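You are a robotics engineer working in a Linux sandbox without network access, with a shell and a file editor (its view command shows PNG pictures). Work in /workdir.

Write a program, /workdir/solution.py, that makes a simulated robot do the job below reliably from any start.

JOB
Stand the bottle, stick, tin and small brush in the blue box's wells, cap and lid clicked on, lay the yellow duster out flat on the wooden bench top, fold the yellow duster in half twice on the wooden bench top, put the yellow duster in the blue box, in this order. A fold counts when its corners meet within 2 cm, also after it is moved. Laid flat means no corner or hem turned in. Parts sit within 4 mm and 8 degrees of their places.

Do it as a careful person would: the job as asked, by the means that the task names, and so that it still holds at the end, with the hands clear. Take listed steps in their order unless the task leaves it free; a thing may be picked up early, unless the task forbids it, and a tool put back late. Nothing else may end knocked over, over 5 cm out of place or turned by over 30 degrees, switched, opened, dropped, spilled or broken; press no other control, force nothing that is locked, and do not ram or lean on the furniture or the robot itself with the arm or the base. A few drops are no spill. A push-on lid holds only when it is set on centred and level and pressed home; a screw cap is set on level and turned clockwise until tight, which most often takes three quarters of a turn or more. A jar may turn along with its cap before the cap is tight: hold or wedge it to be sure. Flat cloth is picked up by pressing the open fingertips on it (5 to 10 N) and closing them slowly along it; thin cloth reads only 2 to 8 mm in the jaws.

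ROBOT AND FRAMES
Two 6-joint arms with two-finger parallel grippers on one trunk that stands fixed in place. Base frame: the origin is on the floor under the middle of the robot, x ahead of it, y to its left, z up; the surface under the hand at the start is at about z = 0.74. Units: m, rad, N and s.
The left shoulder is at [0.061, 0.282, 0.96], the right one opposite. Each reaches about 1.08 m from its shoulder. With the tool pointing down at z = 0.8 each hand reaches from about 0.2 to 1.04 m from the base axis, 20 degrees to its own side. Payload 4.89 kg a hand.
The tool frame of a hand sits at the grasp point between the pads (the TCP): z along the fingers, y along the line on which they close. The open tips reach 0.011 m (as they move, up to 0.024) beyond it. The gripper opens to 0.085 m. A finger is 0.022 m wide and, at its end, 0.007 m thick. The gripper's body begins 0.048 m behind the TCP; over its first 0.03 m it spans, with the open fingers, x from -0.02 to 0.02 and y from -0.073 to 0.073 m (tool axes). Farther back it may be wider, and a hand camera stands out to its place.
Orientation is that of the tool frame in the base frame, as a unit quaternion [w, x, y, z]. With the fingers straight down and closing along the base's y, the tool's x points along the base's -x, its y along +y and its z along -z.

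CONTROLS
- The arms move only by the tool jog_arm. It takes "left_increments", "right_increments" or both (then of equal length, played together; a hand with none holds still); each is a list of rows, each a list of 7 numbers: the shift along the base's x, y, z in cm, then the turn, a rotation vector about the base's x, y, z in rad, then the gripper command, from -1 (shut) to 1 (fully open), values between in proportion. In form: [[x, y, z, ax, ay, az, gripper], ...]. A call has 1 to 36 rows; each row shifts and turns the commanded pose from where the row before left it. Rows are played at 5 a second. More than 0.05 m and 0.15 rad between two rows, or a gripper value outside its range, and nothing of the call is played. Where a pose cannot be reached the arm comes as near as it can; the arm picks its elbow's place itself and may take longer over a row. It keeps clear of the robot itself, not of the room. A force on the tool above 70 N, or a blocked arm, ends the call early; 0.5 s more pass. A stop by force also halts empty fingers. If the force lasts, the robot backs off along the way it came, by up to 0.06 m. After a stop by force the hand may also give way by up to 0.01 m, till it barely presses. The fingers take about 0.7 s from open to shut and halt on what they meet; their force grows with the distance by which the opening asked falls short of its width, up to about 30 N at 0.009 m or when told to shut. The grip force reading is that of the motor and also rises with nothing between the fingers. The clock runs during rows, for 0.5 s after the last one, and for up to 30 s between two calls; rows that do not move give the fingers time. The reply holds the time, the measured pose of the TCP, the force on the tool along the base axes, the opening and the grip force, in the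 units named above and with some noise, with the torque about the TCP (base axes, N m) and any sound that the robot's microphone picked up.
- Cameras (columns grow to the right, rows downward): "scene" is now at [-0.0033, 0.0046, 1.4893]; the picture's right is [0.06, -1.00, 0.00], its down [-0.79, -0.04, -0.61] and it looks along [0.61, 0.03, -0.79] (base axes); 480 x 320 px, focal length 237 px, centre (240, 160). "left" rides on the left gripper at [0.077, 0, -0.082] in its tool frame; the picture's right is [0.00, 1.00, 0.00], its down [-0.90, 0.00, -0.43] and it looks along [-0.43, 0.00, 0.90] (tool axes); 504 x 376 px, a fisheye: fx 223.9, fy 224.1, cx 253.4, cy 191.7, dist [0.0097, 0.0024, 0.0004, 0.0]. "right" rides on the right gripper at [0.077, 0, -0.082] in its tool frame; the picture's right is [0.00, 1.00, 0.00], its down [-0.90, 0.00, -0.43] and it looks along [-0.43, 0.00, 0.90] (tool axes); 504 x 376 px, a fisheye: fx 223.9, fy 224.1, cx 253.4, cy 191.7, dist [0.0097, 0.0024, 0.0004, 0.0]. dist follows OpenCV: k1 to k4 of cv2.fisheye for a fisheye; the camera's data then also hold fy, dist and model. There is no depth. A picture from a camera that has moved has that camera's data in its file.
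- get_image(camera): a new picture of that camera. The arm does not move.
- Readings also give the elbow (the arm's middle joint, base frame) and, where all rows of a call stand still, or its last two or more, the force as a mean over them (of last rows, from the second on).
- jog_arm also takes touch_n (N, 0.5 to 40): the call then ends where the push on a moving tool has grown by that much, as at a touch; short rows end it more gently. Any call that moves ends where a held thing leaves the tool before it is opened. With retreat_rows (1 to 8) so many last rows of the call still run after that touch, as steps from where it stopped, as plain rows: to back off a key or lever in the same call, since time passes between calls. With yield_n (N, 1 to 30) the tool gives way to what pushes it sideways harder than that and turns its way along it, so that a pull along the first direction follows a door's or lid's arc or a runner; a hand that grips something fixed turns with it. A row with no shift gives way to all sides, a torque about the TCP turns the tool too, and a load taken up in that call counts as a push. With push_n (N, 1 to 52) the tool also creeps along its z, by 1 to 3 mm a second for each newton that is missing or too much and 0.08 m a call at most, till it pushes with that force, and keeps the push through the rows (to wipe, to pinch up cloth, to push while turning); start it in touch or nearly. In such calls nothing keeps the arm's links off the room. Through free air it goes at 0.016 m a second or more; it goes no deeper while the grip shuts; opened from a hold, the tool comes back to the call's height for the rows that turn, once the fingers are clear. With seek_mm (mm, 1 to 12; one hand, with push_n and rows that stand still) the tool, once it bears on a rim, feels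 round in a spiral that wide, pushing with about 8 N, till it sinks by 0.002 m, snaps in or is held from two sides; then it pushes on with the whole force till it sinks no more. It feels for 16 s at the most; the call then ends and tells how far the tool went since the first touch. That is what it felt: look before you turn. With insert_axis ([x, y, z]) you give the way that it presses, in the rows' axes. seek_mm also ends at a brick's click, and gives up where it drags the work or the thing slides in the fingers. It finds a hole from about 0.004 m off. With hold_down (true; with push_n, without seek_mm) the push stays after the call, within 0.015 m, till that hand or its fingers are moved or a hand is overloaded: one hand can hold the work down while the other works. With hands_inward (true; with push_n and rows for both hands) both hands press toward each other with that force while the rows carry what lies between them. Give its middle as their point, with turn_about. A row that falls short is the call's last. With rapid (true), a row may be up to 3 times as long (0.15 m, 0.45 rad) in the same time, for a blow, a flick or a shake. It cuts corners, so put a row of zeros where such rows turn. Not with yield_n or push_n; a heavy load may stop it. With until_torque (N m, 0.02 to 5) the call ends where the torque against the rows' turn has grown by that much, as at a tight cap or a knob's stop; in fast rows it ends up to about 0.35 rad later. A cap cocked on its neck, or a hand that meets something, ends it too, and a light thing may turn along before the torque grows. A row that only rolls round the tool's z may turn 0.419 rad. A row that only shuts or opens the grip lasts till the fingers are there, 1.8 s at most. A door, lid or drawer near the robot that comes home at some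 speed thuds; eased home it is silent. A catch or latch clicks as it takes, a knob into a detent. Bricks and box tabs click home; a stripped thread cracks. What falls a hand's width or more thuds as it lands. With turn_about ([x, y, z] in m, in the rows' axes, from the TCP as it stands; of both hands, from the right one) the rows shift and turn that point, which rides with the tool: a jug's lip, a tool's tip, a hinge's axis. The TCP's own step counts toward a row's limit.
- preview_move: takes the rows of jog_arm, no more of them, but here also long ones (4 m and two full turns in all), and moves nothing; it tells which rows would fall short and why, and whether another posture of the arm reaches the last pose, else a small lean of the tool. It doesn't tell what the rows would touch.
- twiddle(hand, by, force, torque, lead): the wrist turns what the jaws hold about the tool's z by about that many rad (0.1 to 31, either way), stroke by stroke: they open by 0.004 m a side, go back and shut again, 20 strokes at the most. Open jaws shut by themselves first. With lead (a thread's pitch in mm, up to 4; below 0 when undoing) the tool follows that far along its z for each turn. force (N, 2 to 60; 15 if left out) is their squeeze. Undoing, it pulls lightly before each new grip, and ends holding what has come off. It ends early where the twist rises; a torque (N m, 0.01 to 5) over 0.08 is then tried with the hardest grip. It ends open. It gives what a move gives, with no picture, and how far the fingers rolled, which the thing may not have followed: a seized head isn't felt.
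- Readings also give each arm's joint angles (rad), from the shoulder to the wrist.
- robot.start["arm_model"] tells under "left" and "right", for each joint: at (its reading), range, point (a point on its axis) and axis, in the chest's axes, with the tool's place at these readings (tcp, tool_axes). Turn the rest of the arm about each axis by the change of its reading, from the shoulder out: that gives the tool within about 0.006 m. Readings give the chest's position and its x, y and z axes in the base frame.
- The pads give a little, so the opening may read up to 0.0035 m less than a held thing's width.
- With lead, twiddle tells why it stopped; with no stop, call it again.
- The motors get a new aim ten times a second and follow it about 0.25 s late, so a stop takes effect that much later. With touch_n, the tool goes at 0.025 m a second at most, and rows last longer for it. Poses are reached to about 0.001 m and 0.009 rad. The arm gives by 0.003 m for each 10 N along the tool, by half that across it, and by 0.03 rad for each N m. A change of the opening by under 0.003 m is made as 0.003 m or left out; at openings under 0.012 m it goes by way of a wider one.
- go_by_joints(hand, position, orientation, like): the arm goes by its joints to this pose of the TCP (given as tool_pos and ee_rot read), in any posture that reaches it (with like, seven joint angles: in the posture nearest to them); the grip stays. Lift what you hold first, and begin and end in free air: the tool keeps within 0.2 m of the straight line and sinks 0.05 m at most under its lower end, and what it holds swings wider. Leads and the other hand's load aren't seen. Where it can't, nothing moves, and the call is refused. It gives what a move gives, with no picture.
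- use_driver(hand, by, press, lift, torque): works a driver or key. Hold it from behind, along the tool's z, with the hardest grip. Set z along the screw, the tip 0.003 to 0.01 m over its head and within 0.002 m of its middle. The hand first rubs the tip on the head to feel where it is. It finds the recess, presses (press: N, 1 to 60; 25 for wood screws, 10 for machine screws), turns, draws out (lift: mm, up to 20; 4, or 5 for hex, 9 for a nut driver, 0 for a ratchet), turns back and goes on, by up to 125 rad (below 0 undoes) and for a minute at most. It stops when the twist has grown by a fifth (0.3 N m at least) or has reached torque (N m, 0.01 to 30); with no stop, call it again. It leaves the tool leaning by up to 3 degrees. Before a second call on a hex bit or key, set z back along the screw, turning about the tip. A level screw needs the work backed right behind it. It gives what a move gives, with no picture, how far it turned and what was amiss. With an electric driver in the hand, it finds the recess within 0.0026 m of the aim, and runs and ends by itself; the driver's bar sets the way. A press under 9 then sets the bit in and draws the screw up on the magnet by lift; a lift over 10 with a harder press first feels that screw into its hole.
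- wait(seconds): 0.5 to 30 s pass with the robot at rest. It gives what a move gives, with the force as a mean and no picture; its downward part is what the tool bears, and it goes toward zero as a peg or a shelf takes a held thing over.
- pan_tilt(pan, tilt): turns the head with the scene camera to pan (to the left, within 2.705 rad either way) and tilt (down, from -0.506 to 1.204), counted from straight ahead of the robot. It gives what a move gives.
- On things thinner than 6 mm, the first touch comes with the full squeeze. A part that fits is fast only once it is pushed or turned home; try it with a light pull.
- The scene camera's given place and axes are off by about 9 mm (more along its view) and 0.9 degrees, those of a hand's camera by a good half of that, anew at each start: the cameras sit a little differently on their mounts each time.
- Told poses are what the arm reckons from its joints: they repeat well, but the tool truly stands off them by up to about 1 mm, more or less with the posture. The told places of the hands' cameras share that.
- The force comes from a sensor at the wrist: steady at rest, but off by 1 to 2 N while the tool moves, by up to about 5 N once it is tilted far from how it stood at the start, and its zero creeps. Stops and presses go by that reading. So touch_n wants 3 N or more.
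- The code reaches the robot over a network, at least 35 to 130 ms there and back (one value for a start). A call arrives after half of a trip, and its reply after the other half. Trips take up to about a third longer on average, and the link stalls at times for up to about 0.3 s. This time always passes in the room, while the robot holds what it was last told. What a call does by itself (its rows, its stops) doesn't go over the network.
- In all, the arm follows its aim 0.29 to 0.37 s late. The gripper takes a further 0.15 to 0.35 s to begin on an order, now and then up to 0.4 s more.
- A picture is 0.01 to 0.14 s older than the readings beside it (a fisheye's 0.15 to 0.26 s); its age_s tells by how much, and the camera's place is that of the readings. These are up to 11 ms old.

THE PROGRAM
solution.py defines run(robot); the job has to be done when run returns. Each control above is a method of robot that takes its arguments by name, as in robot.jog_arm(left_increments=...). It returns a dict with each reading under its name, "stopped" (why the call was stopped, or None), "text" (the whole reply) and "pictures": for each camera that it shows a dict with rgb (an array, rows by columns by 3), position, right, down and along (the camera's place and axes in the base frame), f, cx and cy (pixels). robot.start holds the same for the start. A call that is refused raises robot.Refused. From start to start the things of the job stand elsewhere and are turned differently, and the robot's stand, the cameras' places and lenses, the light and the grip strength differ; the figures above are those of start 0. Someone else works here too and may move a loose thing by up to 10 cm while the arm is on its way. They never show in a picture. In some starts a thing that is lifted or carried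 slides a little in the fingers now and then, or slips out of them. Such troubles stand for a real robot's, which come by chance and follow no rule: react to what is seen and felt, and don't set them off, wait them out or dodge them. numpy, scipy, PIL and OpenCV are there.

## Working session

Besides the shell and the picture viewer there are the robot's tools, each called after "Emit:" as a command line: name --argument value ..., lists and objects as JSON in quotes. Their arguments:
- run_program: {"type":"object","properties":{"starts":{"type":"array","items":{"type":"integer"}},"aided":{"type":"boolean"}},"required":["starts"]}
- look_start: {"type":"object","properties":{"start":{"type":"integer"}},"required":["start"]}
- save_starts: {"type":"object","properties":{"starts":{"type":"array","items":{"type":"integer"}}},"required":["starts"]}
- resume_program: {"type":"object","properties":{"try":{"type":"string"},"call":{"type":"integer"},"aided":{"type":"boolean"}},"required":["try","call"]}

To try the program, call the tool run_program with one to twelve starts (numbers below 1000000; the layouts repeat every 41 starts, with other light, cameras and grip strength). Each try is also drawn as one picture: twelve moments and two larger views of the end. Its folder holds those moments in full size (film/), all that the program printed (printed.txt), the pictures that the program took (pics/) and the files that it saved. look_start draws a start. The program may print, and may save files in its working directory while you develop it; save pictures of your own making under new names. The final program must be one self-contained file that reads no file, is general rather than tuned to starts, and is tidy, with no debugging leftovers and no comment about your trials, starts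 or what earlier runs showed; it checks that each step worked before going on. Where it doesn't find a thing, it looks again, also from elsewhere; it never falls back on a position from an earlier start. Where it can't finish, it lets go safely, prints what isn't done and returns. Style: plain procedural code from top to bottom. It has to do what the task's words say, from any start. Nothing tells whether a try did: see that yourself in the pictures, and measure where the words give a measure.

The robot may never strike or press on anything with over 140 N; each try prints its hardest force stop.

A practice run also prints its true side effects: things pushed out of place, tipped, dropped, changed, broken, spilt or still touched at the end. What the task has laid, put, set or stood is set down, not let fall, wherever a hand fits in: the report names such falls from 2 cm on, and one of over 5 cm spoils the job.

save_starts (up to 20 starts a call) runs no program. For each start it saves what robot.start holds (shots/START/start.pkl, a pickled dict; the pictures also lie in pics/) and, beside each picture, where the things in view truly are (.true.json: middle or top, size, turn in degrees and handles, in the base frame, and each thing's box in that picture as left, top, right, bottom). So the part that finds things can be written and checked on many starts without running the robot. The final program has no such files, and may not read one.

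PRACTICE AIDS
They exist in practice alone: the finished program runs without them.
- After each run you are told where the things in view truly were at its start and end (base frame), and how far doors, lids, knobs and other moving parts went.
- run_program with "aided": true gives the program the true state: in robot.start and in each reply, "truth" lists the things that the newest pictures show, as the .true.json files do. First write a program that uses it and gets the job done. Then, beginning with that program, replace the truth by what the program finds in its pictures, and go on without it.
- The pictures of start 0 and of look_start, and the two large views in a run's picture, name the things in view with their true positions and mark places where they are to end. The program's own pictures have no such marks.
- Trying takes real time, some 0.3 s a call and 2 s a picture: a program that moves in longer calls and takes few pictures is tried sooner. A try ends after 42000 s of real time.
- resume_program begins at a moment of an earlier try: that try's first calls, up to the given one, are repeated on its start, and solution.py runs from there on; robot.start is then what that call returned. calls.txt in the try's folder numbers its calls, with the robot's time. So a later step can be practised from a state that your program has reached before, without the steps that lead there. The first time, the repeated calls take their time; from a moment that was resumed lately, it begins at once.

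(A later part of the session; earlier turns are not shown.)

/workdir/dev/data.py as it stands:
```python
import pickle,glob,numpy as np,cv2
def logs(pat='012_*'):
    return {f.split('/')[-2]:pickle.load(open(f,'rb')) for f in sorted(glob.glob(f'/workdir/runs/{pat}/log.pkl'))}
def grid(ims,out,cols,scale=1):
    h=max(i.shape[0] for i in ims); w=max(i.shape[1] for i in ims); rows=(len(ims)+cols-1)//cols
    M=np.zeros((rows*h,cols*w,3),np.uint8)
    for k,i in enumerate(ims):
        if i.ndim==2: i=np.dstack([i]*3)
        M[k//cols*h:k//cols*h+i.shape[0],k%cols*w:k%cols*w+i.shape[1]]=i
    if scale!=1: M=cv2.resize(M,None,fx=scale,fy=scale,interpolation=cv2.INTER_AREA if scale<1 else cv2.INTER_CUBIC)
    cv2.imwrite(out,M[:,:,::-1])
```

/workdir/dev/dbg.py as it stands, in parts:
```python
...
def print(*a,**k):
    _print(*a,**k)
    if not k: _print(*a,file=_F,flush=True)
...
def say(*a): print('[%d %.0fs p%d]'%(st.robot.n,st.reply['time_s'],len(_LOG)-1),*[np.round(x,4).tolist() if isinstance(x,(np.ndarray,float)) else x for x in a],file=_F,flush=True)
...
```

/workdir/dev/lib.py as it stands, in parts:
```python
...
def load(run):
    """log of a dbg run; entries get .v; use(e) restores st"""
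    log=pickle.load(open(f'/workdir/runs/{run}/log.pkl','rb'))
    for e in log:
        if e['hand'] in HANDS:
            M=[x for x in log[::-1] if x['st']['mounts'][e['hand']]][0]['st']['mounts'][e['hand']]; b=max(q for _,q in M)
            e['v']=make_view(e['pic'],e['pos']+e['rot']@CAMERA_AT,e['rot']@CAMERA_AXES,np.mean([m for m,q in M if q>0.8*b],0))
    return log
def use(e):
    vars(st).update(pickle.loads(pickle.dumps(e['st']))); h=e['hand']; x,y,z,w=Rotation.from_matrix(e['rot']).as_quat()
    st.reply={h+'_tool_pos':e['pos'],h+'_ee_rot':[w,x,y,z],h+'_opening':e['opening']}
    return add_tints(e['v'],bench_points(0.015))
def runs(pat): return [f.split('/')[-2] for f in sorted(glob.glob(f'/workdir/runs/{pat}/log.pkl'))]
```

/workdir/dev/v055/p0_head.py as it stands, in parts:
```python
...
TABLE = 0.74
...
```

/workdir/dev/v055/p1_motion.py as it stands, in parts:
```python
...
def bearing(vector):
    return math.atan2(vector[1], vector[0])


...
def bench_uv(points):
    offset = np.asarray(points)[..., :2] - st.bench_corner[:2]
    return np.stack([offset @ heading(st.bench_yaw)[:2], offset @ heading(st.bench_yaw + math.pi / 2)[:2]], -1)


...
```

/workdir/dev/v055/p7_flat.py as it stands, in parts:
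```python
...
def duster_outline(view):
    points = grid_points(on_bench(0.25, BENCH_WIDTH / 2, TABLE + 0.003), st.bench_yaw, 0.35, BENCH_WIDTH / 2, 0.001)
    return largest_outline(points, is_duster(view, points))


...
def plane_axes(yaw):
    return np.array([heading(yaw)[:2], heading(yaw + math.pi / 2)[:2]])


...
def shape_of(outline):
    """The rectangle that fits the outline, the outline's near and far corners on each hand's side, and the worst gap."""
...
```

```bash
cd /workdir; ls; ls runs 2>/dev/null | tail
```

```text
__pycache__
dev
pics
runs
shots
solution.py
start0
tools_sum.py
055_start15
055_start16
055_start19
055_start21
055_start23
055_start28
055_start29
055_start6
055_start7
055_start8
```

```bash
cd /workdir/runs; for d in 055_start*; do echo "$d: $(grep -hE '^(F1|F2|BOX|duster:)' $d/say.txt | tr '\n' ';')"; done; cat /workdir/dev/p4_hands.py
```

```text
055_start12: duster: it slipped out of the fingers;F1 pairs 6 8 seen 156 317 4;F2 spread 8 seen 162 159 4;
055_start14: F1 pairs 3 4 seen 156 316 4;F2 spread 5 seen 160 158 4;BOX spread 4 seen 156 157 4;
055_start15: F1 pairs 5 11 seen 156 315 4;F2 spread 11 seen 161 159 4;BOX spread 9 seen 157 156 3;duster: forced redo at 757;
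055_start16: duster: the hands do not hold two neighbouring corners;duster: the hands do not hold two neighbouring corners;F1 pairs 6 13 seen 157 319 7;F2 spread 33 seen 159 167 15;BOX spread 35 seen 156 166 13;duster: forced redo at 1249;
055_start19: duster: it slipped out of the fingers;F1 pairs 2 7 seen 156 316 3;F2 spread 9 seen 161 159 4;BOX spread 8 seen 158 156 3;
055_start21: F1 pairs 5 8 seen 156 314 9;F2 spread 14 seen 160 158 5;BOX spread 12 seen 157 156 5;
055_start23: F1 pairs 6 10 seen 156 315 3;F2 spread 10 seen 160 158 4;BOX spread 10 seen 154 157 3;
055_start28: F1 pairs 2 5 seen 155 317 3;F2 spread 8 seen 161 160 4;BOX spread 8 seen 158 157 3;
055_start29: duster: it slipped out of the fingers;duster: it slipped out of the fingers;duster: it slipped out of the fingers;duster: it slipped out of the fingers;duster: it slipped out of the fingers;duster: it slipped out of the fingers;
055_start6: F1 pairs 4 9 seen 155 313 5;F2 spread 7 seen 162 158 3;BOX spread 8 seen 157 157 4;duster: forced redo at 728;
055_start7: F1 pairs 5 11 seen 156 314 4;F2 spread 11 seen 160 159 5;BOX spread 12 seen 155 157 5;
055_start8: F1 pairs 4 7 seen 156 314 4;F2 spread 9 seen 161 160 3;BOX spread 9 seen 154 157 4;duster: forced redo at 1048;


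# ---------------------------------------------------------------- keeping clear and looking

def gripper_balls(position, yaw, lean, width):
    """Balls (x, y, z, radius) that cover the fingers, the gripper's body and the camera."""
    tip = tip_length(width)
    balls = [(x, side * (width / 2 + 0.004), tip - back, 0.004)
             for side in (-1, 1) for x in (-0.007, 0.007) for back in (0.004, 0.014, 0.026)]
    balls += [(0, side * (width / 2 + 0.014), tip - 0.045, 0.014) for side in (-1, 1)]
    balls += [(0, y, -0.068, 0.022) for y in (-0.05, -0.025, 0, 0.025, 0.05)]
    balls = np.array(balls + [(0, 0, -0.115, 0.042), (*CAMERA_AT, 0.028)])
    balls[:, :3] = position + attitude(yaw, lean).apply(balls[:, :3])
    return balls


def load_balls(hand, position, yaw, lean):
    """Small balls round the foot of the part that the hand holds."""
    if st.load[hand] is None:
        return np.zeros((0, 4))
    name, offset, turn = st.load[hand]
    points = position + attitude(yaw, lean).apply(offset + turn.apply(rim(PARTS[name].size, 0.0, 12)[0]))
    return np.c_[points, np.full(len(points), 0.002)]


def posts(*leaving_out):
    """Upright cylinders (x, y, radius, top) that stand for all things on the bench."""
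    box = grid_points(np.zeros(3), 0.0, *np.subtract(BOX, 0.006), 0.0122).reshape(-1, 3)
    box = box[(box[:, 0] > FOAM_EDGE) | np.any(np.abs(box[:, :2]) > np.subtract(BOX, 0.012), 1)]
    box = placed(box, st.box, np.array(st.box_yaw))
    things = [np.c_[box[:, :2], np.zeros((len(box), 2)) + [0.007, TABLE + FOAM]]] * ("box" not in leaving_out)
    things += [[[*place[:2], np.linalg.norm(PARTS[name].size), place[2] + PARTS[name].height]]
               for name, (place, _) in st.places.items() if name not in leaving_out]
    things += [np.c_[points, np.zeros((len(points), 2)) + [0.003, top]]
               for name, (points, top) in st.patches.items() if name not in leaving_out]
    return np.concatenate(things + [np.zeros((1, 4))])


def clearance(balls, cylinders):
    aside = np.hypot(*(balls[:, None, :2] - cylinders[:, :2]).transpose(2, 0, 1)) - cylinders[:, 2]
    above = balls[:, 2:3] - cylinders[:, 3]
    return float(np.min(np.hypot(np.maximum(aside, 0), np.maximum(above, 0)) - balls[:, 3:]))


def settle(hand, position, yaw, lean=NO_LEAN, step=0.045, **options):
    """Go straight to a pose and make up for what is missing; returns why the move stopped, or None."""
    for _ in range(3):
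        stopped = travel({hand: [(position, yaw, lean)]}, step, **options)
        if stopped or np.linalg.norm(tool_position(hand) - position) < 0.0006:
            return stopped
    if np.linalg.norm(tool_position(hand) - position) > 0.004:
        raise Trouble("the %s hand did not get to %s" % (hand, np.round(position, 2)))
    return None


def way_over(hand, position, yaw, lean):
    """A path to this pose that passes over the things on the bench, but no higher than it must."""
    start, (start_yaw, start_lean) = tool_position(hand), yaw_and_lean(tool_rotation(hand))
    ends = np.array([np.r_[start, unwound(hand, start, start_yaw), start_lean],
                     np.r_[position, unwound(hand, position, yaw), lean]])
    cylinders = posts(st.load[hand] and st.load[hand][0])
    for z in np.arange(min(*ends[:, 2], 1.04), 1.05, 0.01):
        ends[:, 2] = np.maximum(ends[:, 2], z)
        poses = [(p[:3], p[3], p[4:]) for p in np.linspace(*ends, 4 + int(flat_distance(start, position) / 0.02))]
        if all(clearance(np.r_[gripper_balls(*p, opening(hand)), load_balls(hand, *p)], cylinders) > 0.012
               for p in poses):
            break
    return [poses[0], poses[-1], (position, yaw, lean)]


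def park(hand):
    if np.linalg.norm(tool_position(hand) - PARK[hand]) > 0.02:
        for _ in range(2):
            travel({hand: way_over(hand, PARK[hand], 0.0, NO_LEAN)})
            if np.linalg.norm(tool_position(hand) - PARK[hand]) < 0.02:
                break


def approach(hand, position, yaw, lean=NO_LEAN, step=0.045):
    """Bring one hand to a pose in free air."""
    stopped = travel({hand: way_over(hand, position, yaw, lean)}, step)
    if not stopped and np.linalg.norm(tool_position(hand) - position) > 0.002:
        stopped = settle(hand, position, yaw, lean, step)
    if stopped:
        raise Trouble(stopped)


def go(hand, position, yaw, lean=NO_LEAN, step=0.045):
    """Bring one hand to a pose in free air, with the other one out of its way."""
    park(HANDS[hand == "left"])
    approach(hand, position, yaw, lean, step)


def hand_view(hand, picture):
    """The view of a picture just taken; the open gripper in it tells how the camera sits."""
    if opening(hand) > 0.084 and len(st.mounts[hand]) < 5:
        st.mounts[hand].append(find_mount(make_view(picture, np.zeros(3), np.eye(3), np.zeros(6))))
    best = max(quality for _, quality in st.mounts[hand])
    mount = np.mean([mount for mount, quality in st.mounts[hand] if quality > 0.8 * best], 0)
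    axes = tool_rotation(hand).as_matrix()
    return make_view(picture, tool_position(hand) + axes @ CAMERA_AT, axes @ CAMERA_AXES, mount)


def look(hand):
    play({hand: still_rows(hand, 1)})
    return add_tints(hand_view(hand, st.robot.get_image(camera=hand)["pictures"][hand]), bench_points(0.015))


def look_at(hand, point, distance, yaw):
    """Look down on a point with the fingers open, from nearer the shoulder if need be."""
    st.grip[hand] = 1.0
    target, out = point + 0.03 * heading(yaw), heading(bearing(point - shoulder(hand)))
    for tilt in np.arange(0.0, 0.9, 0.05):
        position = target + distance * (math.cos(tilt) * UP - math.sin(tilt) * out)
        if can_reach(hand, position, yaw, tilt * out[:2]):
            approach(hand, position, yaw, tilt * out[:2])
            return look(hand)
    raise Trouble("the %s hand cannot look at %s" % (hand, np.round(point, 2)))


def patch_of(views, colour):
    """The places of the bench top that have this colour in every view that shows them."""
    points = bench_points(0.006).reshape(-1, 3) + 0.02 * UP
    values = np.array([sample(likeness(view, colour), project(view, points), np.nan) for view in views])
    return points[np.any(values > 0.4, 0) & ~np.any(values < 0.15, 0), :2]


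def first_look():
    """Find the box and the bench top roughly, with the head's camera."""
    picture = st.robot.start["pictures"]["scene"]
    ahead = grid_points(np.array([0.7, 0.0, TABLE]), 0.0, 0.45, 0.5, 0.015)
    for pan in (0.0, 0.5, -0.5, None):
        axes = np.array([picture["right"], picture["down"], picture["along"]]).T
        view = add_tints(make_view(picture, np.array(picture["position"]), axes, np.zeros(6)), ahead)
        if find_box([view], ahead):
            add_tints(view, grid_points(st.box, st.box_yaw, 0.3, 0.3, 0.01))
            if find_bench([view], in_box(-0.3, -BENCH_WIDTH / 2, 0.0), st.box_yaw, 0.3):
                return
        if pan is not None:
            travel({hand: [(PARK[hand], 0.0, NO_LEAN)] for hand in HANDS})
            keep(st.robot.pan_tilt(pan=pan, tilt=0.9))
            picture = st.robot.get_image(camera="scene")["pictures"]["scene"]
    raise Trouble("the blue box on its bench was not found")


def look_round():
    """Pictures of the work place from above; each round is taken from slightly other places."""
    views = []
    aside = 0.03 * heading(2.4 * st.rounds) * (st.rounds > 0)
    st.rounds += 1
    for hand, u, v in LOOKOUTS:
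        position = on_bench(u, v, 1.02) + aside
        lean = least_lean(hand, position, st.bench_yaw, most=0.5)
        if lean is not None:
            st.grip[hand] = 1.0
            go(hand, position, st.bench_yaw, lean)
            views.append(look(hand))
    return views


def locate_box(views):
    if not find_box(views, bench_points(0.012), st.box_yaw):
        raise Trouble("the blue box was not found")
    fit_box(min(views, key=lambda view: np.linalg.norm(view.position - st.box)))
    st.places = {name: (seat(name), st.box_yaw) for name in st.done}


def survey():
    """Find the bench, the box, the duster and the parts that are still loose; returns the views."""
    views = look_round()
    if st.rounds == 1:
        find_bench(views, st.bench_corner, st.bench_yaw, 0.06)
    locate_box(views)
    places = on_ground(bench_points(0.004).reshape(-1, 3))
    for name in ("stick", "cap", "tin", "brush", "lid", "bottle"):
        if name not in st.done:
            taken = [place for place, _ in st.places.values()] + st.not_upright[name][-2:]
            free = np.all([np.hypot(*(places - place)[:, :2].T) > 0.024 for place in taken + [np.zeros(3)]], 0)
            place, yaw, score = find_part(views, name, places[free])
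            if score > 0.12:
                st.places[name] = place, yaw
    st.patches["duster"] = patch_of(views, YELLOW), TABLE + 0.055
    if "tray" not in st.patches and "cap" in st.places:
        green = patch_of(views, GREEN)
        st.patches["tray"] = green[np.hypot(*(green - st.places["cap"][0][:2]).T) > 0.035], TABLE + 0.026
    return views
```

```bash
cd /workdir/runs; grep -hE 'shape_of|see_duster|duster:|pinch|lift_and|share|STOP' 055_start29/say.txt | cut -c1-170 | head -120
```

```text
[181 282s p28] see_duster  128 490 10 | 190 532 4 | 141 341 1 | 81 367 1 open 0.27
[181 282s p28] shape_of sides 118 206 yaw 11.4 gap 29 near 76 510, 129 335, far 191 530, 210 342,
[185 294s p28] pinch left 172 510 -2.25 op 0.0113
[190 309s p29] see_duster  147 521 1 | -1 699 36 | 241 561 22 | 298 417 1 open 0.42
[194 318s p29] pinch right 199 456 3.07 op 0.0086
[197 325s p30] lift_and_stretch 0.322 72 324 167 | -86 511 282 | 66 384 69 | 195 204 203 open 0.19
[204 340s p31] see_duster  208 437 3 | 115 706 33 | 107 427 1 | 403 405 22 open 0.53
[208 349s p31] pinch right 142 446 1.47 op 0.0043
[211 355s p32] lift_and_stretch 0.266 413 424 6 | 299 302 101 | 324 360 296 | 350 313 52 open 0.18
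[216 361s p34] share_behind 0.3905
[224 378s p35] see_duster  363 413 6 | 187 409 1 | -24 377 -23 | 235 317 3 open 0.46
[224 378s p35] shape_of sides 353 127 yaw -3.6 gap 59 near 7 427, -32 368, far 328 441, 315 345,
[232 393s p36] see_duster  376 562 7 | 219 487 8 | -9 376 3 | 292 440 1 open 0.46
[232 393s p36] shape_of sides 385 121 yaw 25.6 gap 41 near 10 418, 30 359, far 325 595, 354 521,
[236 411s p36] pinch left 350 550 -2.76 op 0.0031
[241 429s p37] see_duster  1 691 36 | 201 519 1 | 314 384 7 | 215 486 1 open 0.49
[245 439s p37] pinch right 213 411 -3.07 op 0.0051
  [247] STOP stopped in row 13 (right hand): the held thing left the tool; the commanded pose is now th
duster: it slipped out of the fingers
[256 469s p38] see_duster  322 624 13 | 49 614 9 | -12 547 -94 | 35 616 1 open 0.29
[256 469s p38] shape_of sides 318 91 yaw 12.4 gap 47 near -12 617, -8 522, far 270 638, 302 601,
[260 484s p38] pinch left 292 614 3.1 op 0.0027
[265 502s p39] see_duster  -3 693 46 | 157 472 8 | 319 413 1 | 165 523 1 open 0.34
[269 512s p39] pinch right 232 477 2.81 op 0.0047
[272 518s p40] lift_and_stretch 0.314 -85 506 296 | 89 328 156 | 204 178 225 | 83 326 126 open 0.14
[279 532s p41] see_duster  117 699 47 | 201 435 2 | 388 376 15 | 186 422 1 open 0.37
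[283 542s p41] pinch right 211 453 1.75 op 0.0051
[286 547s p42] lift_and_stretch 0.241 323 674 329 | 330 388 337 | 319 361 50 | 319 374 302 open 0.13
[291 554s p44] share_behind 0.2568
[298 568s p45] see_duster  47 676 3 | 22 392 14 | 304 322 1 | 10 389 1 open 0.47
[298 568s p45] shape_of sides 139 453 yaw 38.4 gap 142 near 40 665, 194 345, far 41 672, 290 355,
[302 584s p45] pinch left 56 648 -1.31 op 0.002
[307 598s p46] see_duster  13 699 35 | 141 459 1 | 342 473 1 | 157 481 1 open 0.3
[311 608s p46] pinch right 249 523 2.96 op 0.0074
  [312] STOP stopped in row 5 (right hand): the held thing left the tool; the commanded pose is now the
duster: it slipped out of the fingers
[321 630s p47] see_duster  351 639 5 | 95 548 4 | 244 573 1 | 87 555 1 open 0.27
[321 630s p47] shape_of sides 217 138 yaw -20.6 gap 64 near 141 702, 90 571, far 337 632, 281 557,
[325 645s p47] pinch left 338 617 -2.46 op 0.0047
[331 664s p48] see_duster  7 674 38 | 146 577 1 | 268 360 1 | 143 567 0 open 0.39
[335 674s p48] pinch right 234 460 1.6 op 0.0031
[338 681s p49] lift_and_stretch 0.322 -88 500 280 | 101 332 174 | 236 200 252 | 91 346 156 open 0.18
[345 694s p50] see_duster  121 702 29 | 240 459 2 | 411 379 1 | 216 458 1 open 0.29
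[349 704s p50] pinch right 239 490 1.93 op 0.0023
[352 709s p51] lift_and_stretch 0.231 322 664 306 | 329 373 335 | 353 422 45 | 319 378 289 open 0.13
[357 716s p53] share_behind 0.2792
[364 730s p54] see_duster  39 658 11 | 39 385 32 | 319 350 1 | 41 381 0 open 0.41
[364 730s p54] shape_of sides 134 328 yaw 51.2 gap 70 near 34 488, 226 353, far 64 597, 299 381,
[368 743s p54] pinch left 44 626 -1.37 op 0.0027
[373 759s p55] see_duster  -0 693 47 | 193 529 0 | 327 457 1 | 215 552 1 open 0.32
[377 768s p55] pinch right 234 501 3.02 op 0.0043
[380 775s p56] lift_and_stretch 0.295 -72 501 297 | 90 313 185 | 192 197 224 | 98 325 156 open 0.16
[387 789s p57] see_duster  130 694 48 | 220 443 2 | 396 385 4 | 201 440 1 open 0.33
[391 799s p57] pinch right 226 470 1.81 op 0.0047
[394 804s p58] lift_and_stretch 0.233 325 666 331 | 329 376 336 | 318 421 46 | 312 380 295 open 0.11
[399 810s p60] share_behind 0.2623
[406 824s p61] see_duster  33 661 10 | 34 384 19 | 316 339 1 | 23 389 1 open 0.43
[406 824s p61] shape_of sides 131 404 yaw 46.7 gap 116 near 38 551, 224 350, far 25 651, 298 372,
  [410] STOP stopped in row 6 (left hand): the held thing left the tool; the commanded pose is now the 
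duster: it slipped out of the fingers
[418 848s p62] see_duster  31 660 4 | 34 384 19 | 316 339 1 | 23 389 1 open 0.43
[418 848s p62] shape_of sides 131 433 yaw 46.6 gap 138 near 31 629, 216 350, far 26 653, 298 372,
[422 860s p62] pinch left 43 629 -0.77 op 0.0023
[427 875s p63] see_duster  -1 703 50 | 166 530 1 | 346 458 1 | 198 549 1 open 0.31
[431 885s p63] pinch right 244 485 -3.09 op 0.0031
[434 892s p64] lift_and_stretch 0.319 -85 517 299 | 76 323 168 | 185 212 198 | 61 336 139 open 0.14
[441 906s p65] see_duster  118 710 50 | 200 460 23 | 343 382 11 | 172 456 24 open 0.37
[445 915s p65] pinch right 191 495 1.7 op 0.0035
[448 921s p66] lift_and_stretch 0.207 326 661 335 | 338 370 314 | 328 387 33 | 302 388 310 open 0.11
[453 929s p68] share_behind 0.3229
[461 945s p69] see_duster  -5 650 -76 | -26 372 -23 | 234 336 1 | -29 378 -62 open 0.4
[461 945s p69] shape_of sides 129 291 yaw 44.0 gap 66 near -3 492, 153 346, far 22 578, 218 370,
[465 963s p69] pinch left 208 351 2.55 op 0.0059
  [466] STOP stopped in row 4 (left hand): the held thing left the tool; the commanded pose is now the 
duster: it slipped out of the fingers
[474 980s p70] see_duster  -2 650 -74 | -25 370 -24 | 228 330 5 | -27 377 -62 open 0.39
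[474 980s p70] shape_of sides 127 289 yaw 42.7 gap 65 near -3 496, 129 349, far 23 578, 219 366,
[478 995s p70] pinch left 206 350 2.39 op 0.0023
[483 1013s p71] see_duster  246 341 1 | 186 592 1 | 4 689 57 | 198 549 1 open 0.4
[487 1023s p71] pinch right 222 447 1.52 op 0.0051
  [488] STOP stopped in row 6 (right hand): the held thing left the tool; the commanded pose is now the
duster: it slipped out of the fingers
[497 1045s p72] see_duster  176 415 1 | 145 679 18 | 324 659 16 | 127 627 1 open 0.31
[497 1045s p72] shape_of sides 134 246 yaw -41.2 gap 49 near 208 696, 100 519, far 308 642, 149 440,
[501 1063s p72] pinch left 159 446 2.0 op 0.0043
[506 1080s p73] see_duster  -4 696 45 | 112 444 18 | 376 488 5 | 125 444 6 open 0.42
[510 1090s p73] pinch right 276 527 3.11 op 0.0047
[513 1097s p74] lift_and_stretch 0.316 -86 508 294 | 72 304 166 | 222 216 207 | 69 334 124 open 0.16
[520 1110s p75] see_duster  116 702 45 | 211 440 17 | 418 393 7 | 176 443 25 open 0.39
[524 1120s p75] pinch right 195 487 1.71 op 0.0059
[527 1124s p76] lift_and_stretch 0.206 327 655 328 | 345 364 308 | 327 364 31 | 300 388 304 open 0.11
[532 1132s p78] share_behind 0.2871
[539 1146s p79] see_duster  62 659 3 | 56 368 25 | 314 322 4 | 26 396 5 open 0.48
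[539 1146s p79] shape_of sides 142 355 yaw 45.5 gap 74 near 24 513, 210 338, far 53 615, 307 362,
[543 1158s p79] pinch left 47 620 -1.4 op 0.0027
[548 1173s p80] see_duster  -8 703 29 | 126 451 10 | 349 456 2 | 130 504 1 open 0.37
[552 1183s p80] pinch right 255 507 2.96 op 0.0027
[555 1189s p81] lift_and_stretch 0.313 -91 515 278 | 77 308 175 | 215 175 276 | 55 344 128 open 0.15
[562 1203s p82] see_duster  111 709 30 | 211 446 11 | 406 388 8 | 168 448 23 open 0.39
[566 1213s p82] pinch right 213 464 1.77 op 0.0023
[569 1218s p83] lift_and_stretch 0.242 337 683 317 | 331 383 335 | 342 329 79 | 296 399 285 open 0.11
[574 1226s p85] share_behind 0.2295
[581 1240s p86] see_duster  59 681 1 | 52 399 44 | 280 314 3 | 40 411 0 open 0.44
[581 1240s p86] shape_of sides 131 359 yaw 40.2 gap 76 near 30 546, 196 333, far 50 631, 276 353,
  [585] STOP stopped in row 6 (left hand): the held thing left the tool; the commanded pose is now the 
duster: it slipped out of the fingers
[593 1265s p87] see_duster  59 681 1 | 52 399 44 | 280 314 3 | 40 411 0 open 0.44
```

```bash
cd /workdir/dev; cat show.py lib.py | head -80; cat > t40.py <<'EOF'
# outlines seen by find_duster in logged runs: area, triangle fill
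import sys,glob,pickle,numpy as np,cv2
from lib import *
EOF
ls ../runs | sed 's/_start.*//' | uniq -c | tail -12; du -sh ../runs
```

```text
# show.py [-n cols] [-s size] run:idx,idx ... : hand pictures rectified on the bench (raw with r suffix), scene pictures cropped
from lib import *
a=sys.argv[1:]; N=6; S=200; U,V,H=0.17,0.5,0.24
while a[0][0]=='-':
    if a[0]=='-n': N=int(a[1])
    if a[0]=='-s': S=int(a[1])
    if a[0]=='-c': U,V,H=map(float,a[1].split(','))
    a=a[2:]
ims=[]
for x in a:
    r,idx=x.split(':'); r=r.replace('s','_start'); log=load(r)
    for i in idx.split(','):
        e=log[int(i.rstrip('r'))]; cell=2*H/S
        if e['hand'] in HANDS and i[-1]!='r':
            v=use(e); pts=grid_points(on_bench(U,V,TABLE+0.002),st.bench_yaw,H,H,cell/2)
            im=cv2.resize(np.clip(sample(v.rgb,project(v,pts)),0,255).astype(np.uint8),(S,S),interpolation=cv2.INTER_AREA)
            for c in e['truth']['yellow duster']['own_corners']:
                u,w=bench_uv(np.array(c)); cv2.circle(im,(int((w-V+H)/cell),int((u-U+H)/cell)),2,(0,0,255),-1)
            im=np.ascontiguousarray(im[::-1,::-1])
        elif e['hand'] in HANDS: im=cv2.resize(np.ascontiguousarray(e['pic']['rgb'][30:300,117:387]),(S,S),interpolation=cv2.INTER_AREA)
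        else: im=cv2.resize(np.ascontiguousarray(e['pic']['rgb'][10:190,100:280]),(S,S),interpolation=cv2.INTER_CUBIC)
        cv2.putText(im,'%s:%s'%(r[9:],i),(2,12),0,0.42,(255,255,255)); ims.append(im)
while len(ims)%N and len(ims)>N: ims.append(ims[0]*0)
cv2.imwrite('/tmp/m.png',np.vstack([np.hstack(ims[k:k+N]) for k in range(0,len(ims),N)])[...,::-1])
import glob,pickle,sys
for f in sorted(glob.glob('/workdir/dev/p[0-9]*.py')): exec(compile(open(f).read(),f,'exec'))
from data import logs,grid
np.set_printoptions(suppress=True,linewidth=170,precision=2)
st.mount={c:np.zeros(6) for c in ('left','right','scene')}
def start(s): return pickle.load(open(f'/workdir/shots/{s}/start.pkl','rb'))
def zoom(view,box,k,pts=(),cols=((255,0,0),(0,255,0),(0,255,255))):
    x0,y0,x1,y1=[int(b) for b in box]; im=np.pad(view.rgb,((200,200),(200,200),(0,0)))[y0+200:y1+200,x0+200:x1+200]
    im=np.ascontiguousarray(np.clip(cv2.resize(im,None,fx=k,fy=k,interpolation=cv2.INTER_CUBIC),0,255).astype(np.uint8))
    for P,c in zip(pts,cols):
        for p in P: cv2.circle(im,tuple(np.round(((p-[x0,y0]+0.5)*k-0.5)*16).astype(int).tolist()),14,c,-1,cv2.LINE_AA,4)
    return im
BIAS=np.zeros(6)
def views(log):
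    """entries get .v (calibrated view)"""
    M={}
    for h in HANDS:
        es=[e for e in log if e.get('hand')==h and e['opening']>0.084][:2]
        if es: M[h]=np.mean([find_mount(make_view(e['pic'],np.zeros(3),np.eye(3),np.zeros(6)))[0] for e in es],0)+BIAS
    for e in log:
        p=e['pic']
        if e.get('hand') in HANDS: e['v']=make_view(p,e['pos']+e['rot']@CAMERA_AT,e['rot']@CAMERA_AXES,M[e['hand']])
        else: e['v']=make_view(p,np.array(p['position']),np.array([p['right'],p['down'],p['along']]).T,np.zeros(6))
    return log
def setbench(T):
    b=T['wooden bench top']; st.bench_yaw=a=math.radians(b['yaw'])
    st.bench_corner=np.array(b['top'])-0.75*heading(a)-0.40*heading(a+math.pi/2)
def vlogs():
    import os
    if not os.path.exists('/tmp/vlogs.pkl'): pickle.dump({k:views(l) for k,l in logs().items()},open('/tmp/vlogs.pkl','wb'))
    return pickle.load(open('/tmp/vlogs.pkl','rb'))
TN={'bottle':'cleaner bottle','stick':'filler stick','tin':'wax tin','brush':'seam brush','cap':'bottle cap','lid':'tin lid'}
def bench_pts(cell=0.02): return grid_points(on_bench(0.35,0.39),st.bench_yaw,0.345,0.38,cell)
def load(run):
    """log of a dbg run; entries get .v; use(e) restores st"""
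    log=pickle.load(open(f'/workdir/runs/{run}/log.pkl','rb'))
    for e in log:
        if e['hand'] in HANDS:
            M=[x for x in log[::-1] if x['st']['mounts'][e['hand']]][0]['st']['mounts'][e['hand']]; b=max(q for _,q in M)
            e['v']=make_view(e['pic'],e['pos']+e['rot']@CAMERA_AT,e['rot']@CAMERA_AXES,np.mean([m for m,q in M if q>0.8*b],0))
    return log
def use(e):
    vars(st).update(pickle.loads(pickle.dumps(e['st']))); h=e['hand']; x,y,z,w=Rotation.from_matrix(e['rot']).as_quat()
    st.reply={h+'_tool_pos':e['pos'],h+'_ee_rot':[w,x,y,z],h+'_opening':e['opening']}
    return add_tints(e['v'],bench_points(0.015))
def runs(pat): return [f.split('/')[-2] for f in sorted(glob.glob(f'/workdir/runs/{pat}/log.pkl'))]
     12 044
     12 045
     12 046
     12 047
     12 048
      1 049
      1 050
     12 051
     12 052
     12 053
     11 054
     12 055
7.5G	../runs
```

```bash
cd /workdir/dev; cat > t40.py <<'EOF'
# outlines seen by find_duster in logged runs: area, triangle fill, truth diag distances
from lib import *
out=[]
for r in runs('05[15]*')+runs('048*'):
    log=load(r)
    for i,e in enumerate(log):
        if 'find_duster' in e['tag']:
            try: o=duster_outline(use(e))
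            except Trouble: continue
            C=np.array([[*bench_uv(np.array(c)),c[2]-TABLE] for c in e['truth']['yellow duster']['own_corners']])
            out.append((r,i,o,C,e['truth']['yellow duster']['lies_open']))
pickle.dump(out,open('/tmp/outl.pkl','wb'))
EOF
python3 t40.py; cat > t41.py <<'EOF'
from lib import *
for r,i,o,C,op in pickle.load(open('/tmp/outl.pkl','rb')):
    s=shape_of(o); A,T=cv2.minEnclosingTriangle(np.float32(o)[:,None]); T=T[:,0]
    d=[np.linalg.norm(C[0]-C[2]),np.linalg.norm(C[1]-C[3])]
    if s.area<0.062 and (op>0.3 or s.area/A>0.72): print(r[:3]+'s'+r[9:],i,'area %.3f fill %.2f'%(s.area,s.area/A),'sides',np.sort(np.linalg.norm(T-np.roll(T,1,0),axis=1)),'diag',np.array(d),op)
EOF
python3 t41.py
```

```text
(no output)
```

```bash
cd /workdir/dev; python3 - <<'EOF'
from lib import *
log=load('055_start29')
print(set(e['tag'] for e in log))
EOF
```

```text
{'take/pack_part', 'check_seated/pack_part', 'share_behind/g/lay_sheet', '_cs/g/take_two_corners/lay_out', '_cs/g/lay_sheet/lay_out', 'look_at/see_duster/g', 'set_in/pack_part', 'look_round/survey/pack_part'}
```

```bash
cd /workdir/dev; cat > t40.py <<'EOF'
# outlines seen by find_duster in logged runs: area, triangle fill, truth diag distances
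from lib import *
import re
out=[]
for r in runs('05[15]*')+runs('048*'):
    log=load(r); L=open(f'/workdir/runs/{r}/say.txt').read().splitlines()
    idx=[int(re.search(r' p(\d+)\]',b).group(1)) for a,b in zip(L,L[1:]) if 'see_duster' in a and 'shape_of' in b]
    for i in idx:
        e=log[i]
        if e['hand']!='left': continue
        try: o=duster_outline(use(e))
        except Trouble: continue
        C=np.array([[*bench_uv(np.array(c)),c[2]-TABLE] for c in e['truth']['yellow duster']['own_corners']])
        out.append((r,i,o,C,e['truth']['yellow duster']['lies_open']))
pickle.dump(out,open('/tmp/outl.pkl','wb'))
EOF
python3 t40.py; cat > t41.py <<'EOF'
from lib import *
for r,i,o,C,op in pickle.load(open('/tmp/outl.pkl','rb')):
    s=shape_of(o); A,T=cv2.minEnclosingTriangle(np.float32(o)[:,None]); T=T[:,0]
    d=[np.linalg.norm(C[0]-C[2]),np.linalg.norm(C[1]-C[3])]
    if s.area<0.062 and s.gap>0.025 and (op>0.3 or s.area/A>0.72): print(r[:3]+'s'+r[9:],i,'area %.3f fill %.2f'%(s.area,s.area/A),'sides',np.sort(np.linalg.norm(T-np.roll(T,1,0),axis=1)),'diag',np.array(d),op)
EOF
python3 t41.py
```

```text
051s11 35 area 0.062 fill 0.54 sides [0.51 0.51 0.52] diag [0.35 0.38] 0.67
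051s12 47 area 0.041 fill 0.81 sides [0.32 0.33 0.38] diag [0.18 0.29] 0.42
051s12 73 area 0.047 fill 0.48 sides [0.44 0.49 0.51] diag [0.21 0.2 ] 0.49
051s14 35 area 0.034 fill 0.82 sides [0.28 0.31 0.45] diag [0.06 0.39] 0.4
051s14 76 area 0.042 fill 0.67 sides [0.34 0.37 0.45] diag [0.13 0.25] 0.44Traceback (most recent call last):
  File "/workdir/dev/t41.py", line 3, in <module>
    s=shape_of(o); A,T=cv2.minEnclosingTriangle(np.float32(o)[:,None]); T=T[:,0]
                       ~~~~~~~~~~~~~~~~~~~~~~~~^^^^^^^^^^^^^^^^^^^^^^^
cv2.error: OpenCV(4.12.0) /io/opencv/modules/imgproc/src/min_enclosing_triangle.cpp:611: error: (-3:Internal error) The position of side B could not be determined, because gamma(b) could not be computed. in function 'updateSideB'
```

```bash
cd /workdir/dev; cat > t41.py <<'EOF'
from lib import *
for r,i,o,C,op in pickle.load(open('/tmp/outl.pkl','rb')):
    s=shape_of(o); H=cv2.convexHull(np.float32(o))[:,0]; D=np.linalg.norm(H[:,None]-H,axis=2); a,b=np.unravel_index(D.argmax(),D.shape)
    off=(H-H[a])@plane_axes(bearing(H[b]-H[a]))[1]; k=np.abs(off).argmax(); other=np.max(-np.sign(off[k])*off)
    d=[np.linalg.norm(C[0]-C[2]),np.linalg.norm(C[1]-C[3])]
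    if s.area<0.062 and s.gap>0.025 and op>0.28: print(r[:3]+'s'+r[9:],i,'area %.3f chord %.2f h %.2f other %.2f fill %.2f'%(s.area,D.max(),abs(off[k]),other,s.area/(D.max()*abs(off[k])/2)),'diag',np.array(d),op)
EOF
python3 t41.py; rm -f /tmp/m.png; python3 show.py -n 6 -s 200 055s29:45,46,54,61,69,79
```

```text
051s11 35 area 0.062 chord 0.36 h 0.18 other 0.15 fill 1.90 diag [0.35 0.38] 0.67
051s12 47 area 0.041 chord 0.30 h 0.19 other 0.03 fill 1.41 diag [0.18 0.29] 0.42
051s12 54 area 0.028 chord 0.29 h 0.19 other 0.02 fill 1.01 diag [0.25 0.04] 0.3
051s12 73 area 0.047 chord 0.32 h 0.17 other 0.10 fill 1.73 diag [0.21 0.2 ] 0.49
051s14 35 area 0.034 chord 0.38 h 0.16 other 0.03 fill 1.14 diag [0.06 0.39] 0.4
051s14 76 area 0.042 chord 0.33 h 0.16 other 0.06 fill 1.59 diag [0.13 0.25] 0.44
051s16 40 area 0.035 chord 0.30 h 0.21 other 0.02 fill 1.08 diag [0.06 0.31] 0.37
051s6 42 area 0.030 chord 0.38 h 0.18 other 0.01 fill 0.89 diag [0.03 0.4 ] 0.37
051s7 43 area 0.050 chord 0.34 h 0.16 other 0.11 fill 1.89 diag [0.25 0.34] 0.55
051s8 42 area 0.059 chord 0.35 h 0.18 other 0.14 fill 1.86 diag [0.27 0.37] 0.63
055s12 51 area 0.059 chord 0.34 h 0.16 other 0.16 fill 2.19 diag [0.34 0.33] 0.63
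055s12 71 area 0.030 chord 0.27 h 0.14 other 0.07 fill 1.60 diag [0.06 0.16] 0.3
055s14 35 area 0.052 chord 0.33 h 0.17 other 0.12 fill 1.92 diag [0.28 0.34] 0.57
055s15 35 area 0.034 chord 0.37 h 0.14 other 0.04 fill 1.34 diag [0.06 0.39] 0.41
055s16 36 area 0.038 chord 0.31 h 0.18 other 0.07 fill 1.34 diag [0.07 0.31] 0.4
055s16 43 area 0.029 chord 0.34 h 0.17 other 0.01 fill 1.00 diag [0.06 0.37] 0.37
055s16 48 area 0.035 chord 0.31 h 0.21 other 0.05 fill 1.06 diag [0.04 0.28] 0.36
055s16 55 area 0.029 chord 0.34 h 0.14 other 0.06 fill 1.20 diag [0.21 0.33] 0.31
055s19 59 area 0.058 chord 0.39 h 0.16 other 0.15 fill 1.84 diag [0.25 0.4 ] 0.63
055s29 35 area 0.043 chord 0.39 h 0.11 other 0.08 fill 1.98 diag [0.39 0.1 ] 0.46
055s29 36 area 0.044 chord 0.42 h 0.09 other 0.07 fill 2.19 diag [0.43 0.09] 0.46
055s29 38 area 0.026 chord 0.34 h 0.07 other 0.04 fill 2.11 diag [0.36 0.02] 0.29
055s29 45 area 0.044 chord 0.43 h 0.19 other 0.01 fill 1.06 diag [0.44 0.02] 0.47
055s29 54 area 0.038 chord 0.41 h 0.19 other 0.01 fill 0.99 diag [0.42 0.03] 0.41
055s29 61 area 0.040 chord 0.43 h 0.18 other 0.01 fill 1.02 diag [0.43 0.02] 0.43
055s29 62 area 0.040 chord 0.42 h 0.18 other 0.01 fill 1.03 diag [0.43 0.02] 0.43
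055s29 69 area 0.033 chord 0.35 h 0.16 other 0.02 fill 1.21 diag [0.4  0.04] 0.4
055s29 70 area 0.032 chord 0.35 h 0.15 other 0.02 fill 1.22 diag [0.4  0.04] 0.39
055s29 72 area 0.030 chord 0.29 h 0.16 other 0.03 fill 1.27 diag [0.29 0.06] 0.31
055s29 79 area 0.044 chord 0.42 h 0.18 other 0.02 fill 1.14 diag [0.42 0.05] 0.48
055s29 86 area 0.041 chord 0.42 h 0.17 other 0.02 fill 1.16 diag [0.43 0.05] 0.44
055s6 83 area 0.040 chord 0.38 h 0.18 other 0.02 fill 1.17 diag [0.41 0.03] 0.46
055s6 84 area 0.054 chord 0.43 h 0.19 other 0.04 fill 1.33 diag [0.44 0.04] 0.57
055s8 53 area 0.039 chord 0.36 h 0.12 other 0.08 fill 1.72 diag [0.36 0.12] 0.41
055s8 54 area 0.039 chord 0.37 h 0.12 other 0.07 fill 1.75 diag [0.37 0.11] 0.41
055s8 106 area 0.039 chord 0.32 h 0.14 other 0.09 fill 1.75 diag [0.37 0.25] 0.45
048s10 43 area 0.061 chord 0.35 h 0.17 other 0.17 fill 2.05 diag [0.36 0.33] 0.65
048s10 46 area 0.059 chord 0.38 h 0.18 other 0.11 fill 1.74 diag [0.41 0.26] 0.67
048s18 46 area 0.046 chord 0.32 h 0.15 other 0.11 fill 1.88 diag [0.37 0.25] 0.51
048s26 35 area 0.045 chord 0.32 h 0.17 other 0.10 fill 1.62 diag [0.17 0.36] 0.5
048s3 41 area 0.031 chord 0.29 h 0.13 other 0.05 fill 1.59 diag [0.07 0.08] 0.33
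048s3 47 area 0.060 chord 0.35 h 0.18 other 0.14 fill 1.97 diag [0.36 0.33] 0.65
048s32 46 area 0.057 chord 0.36 h 0.18 other 0.13 fill 1.81 diag [0.38 0.33] 0.63
048s32 57 area 0.048 chord 0.32 h 0.17 other 0.14 fill 1.80 diag [0.3  0.22] 0.49
048s32 64 area 0.040 chord 0.28 h 0.14 other 0.12 fill 1.97 diag [0.15 0.11] 0.42
048s40 35 area 0.038 chord 0.30 h 0.12 other 0.10 fill 2.05 diag [0.16 0.22] 0.38
048s40 40 area 0.031 chord 0.29 h 0.13 other 0.09 fill 1.67 diag [0.1  0.16] 0.32
048s40 45 area 0.061 chord 0.35 h 0.16 other 0.16 fill 2.09 diag [0.29 0.35] 0.65
048s5 35 area 0.029 chord 0.37 h 0.16 other 0.01 fill 0.99 diag [0.02 0.39] 0.36
048s5 45 area 0.049 chord 0.34 h 0.15 other 0.13 fill 1.92 diag [0.28 0.29] 0.51
```

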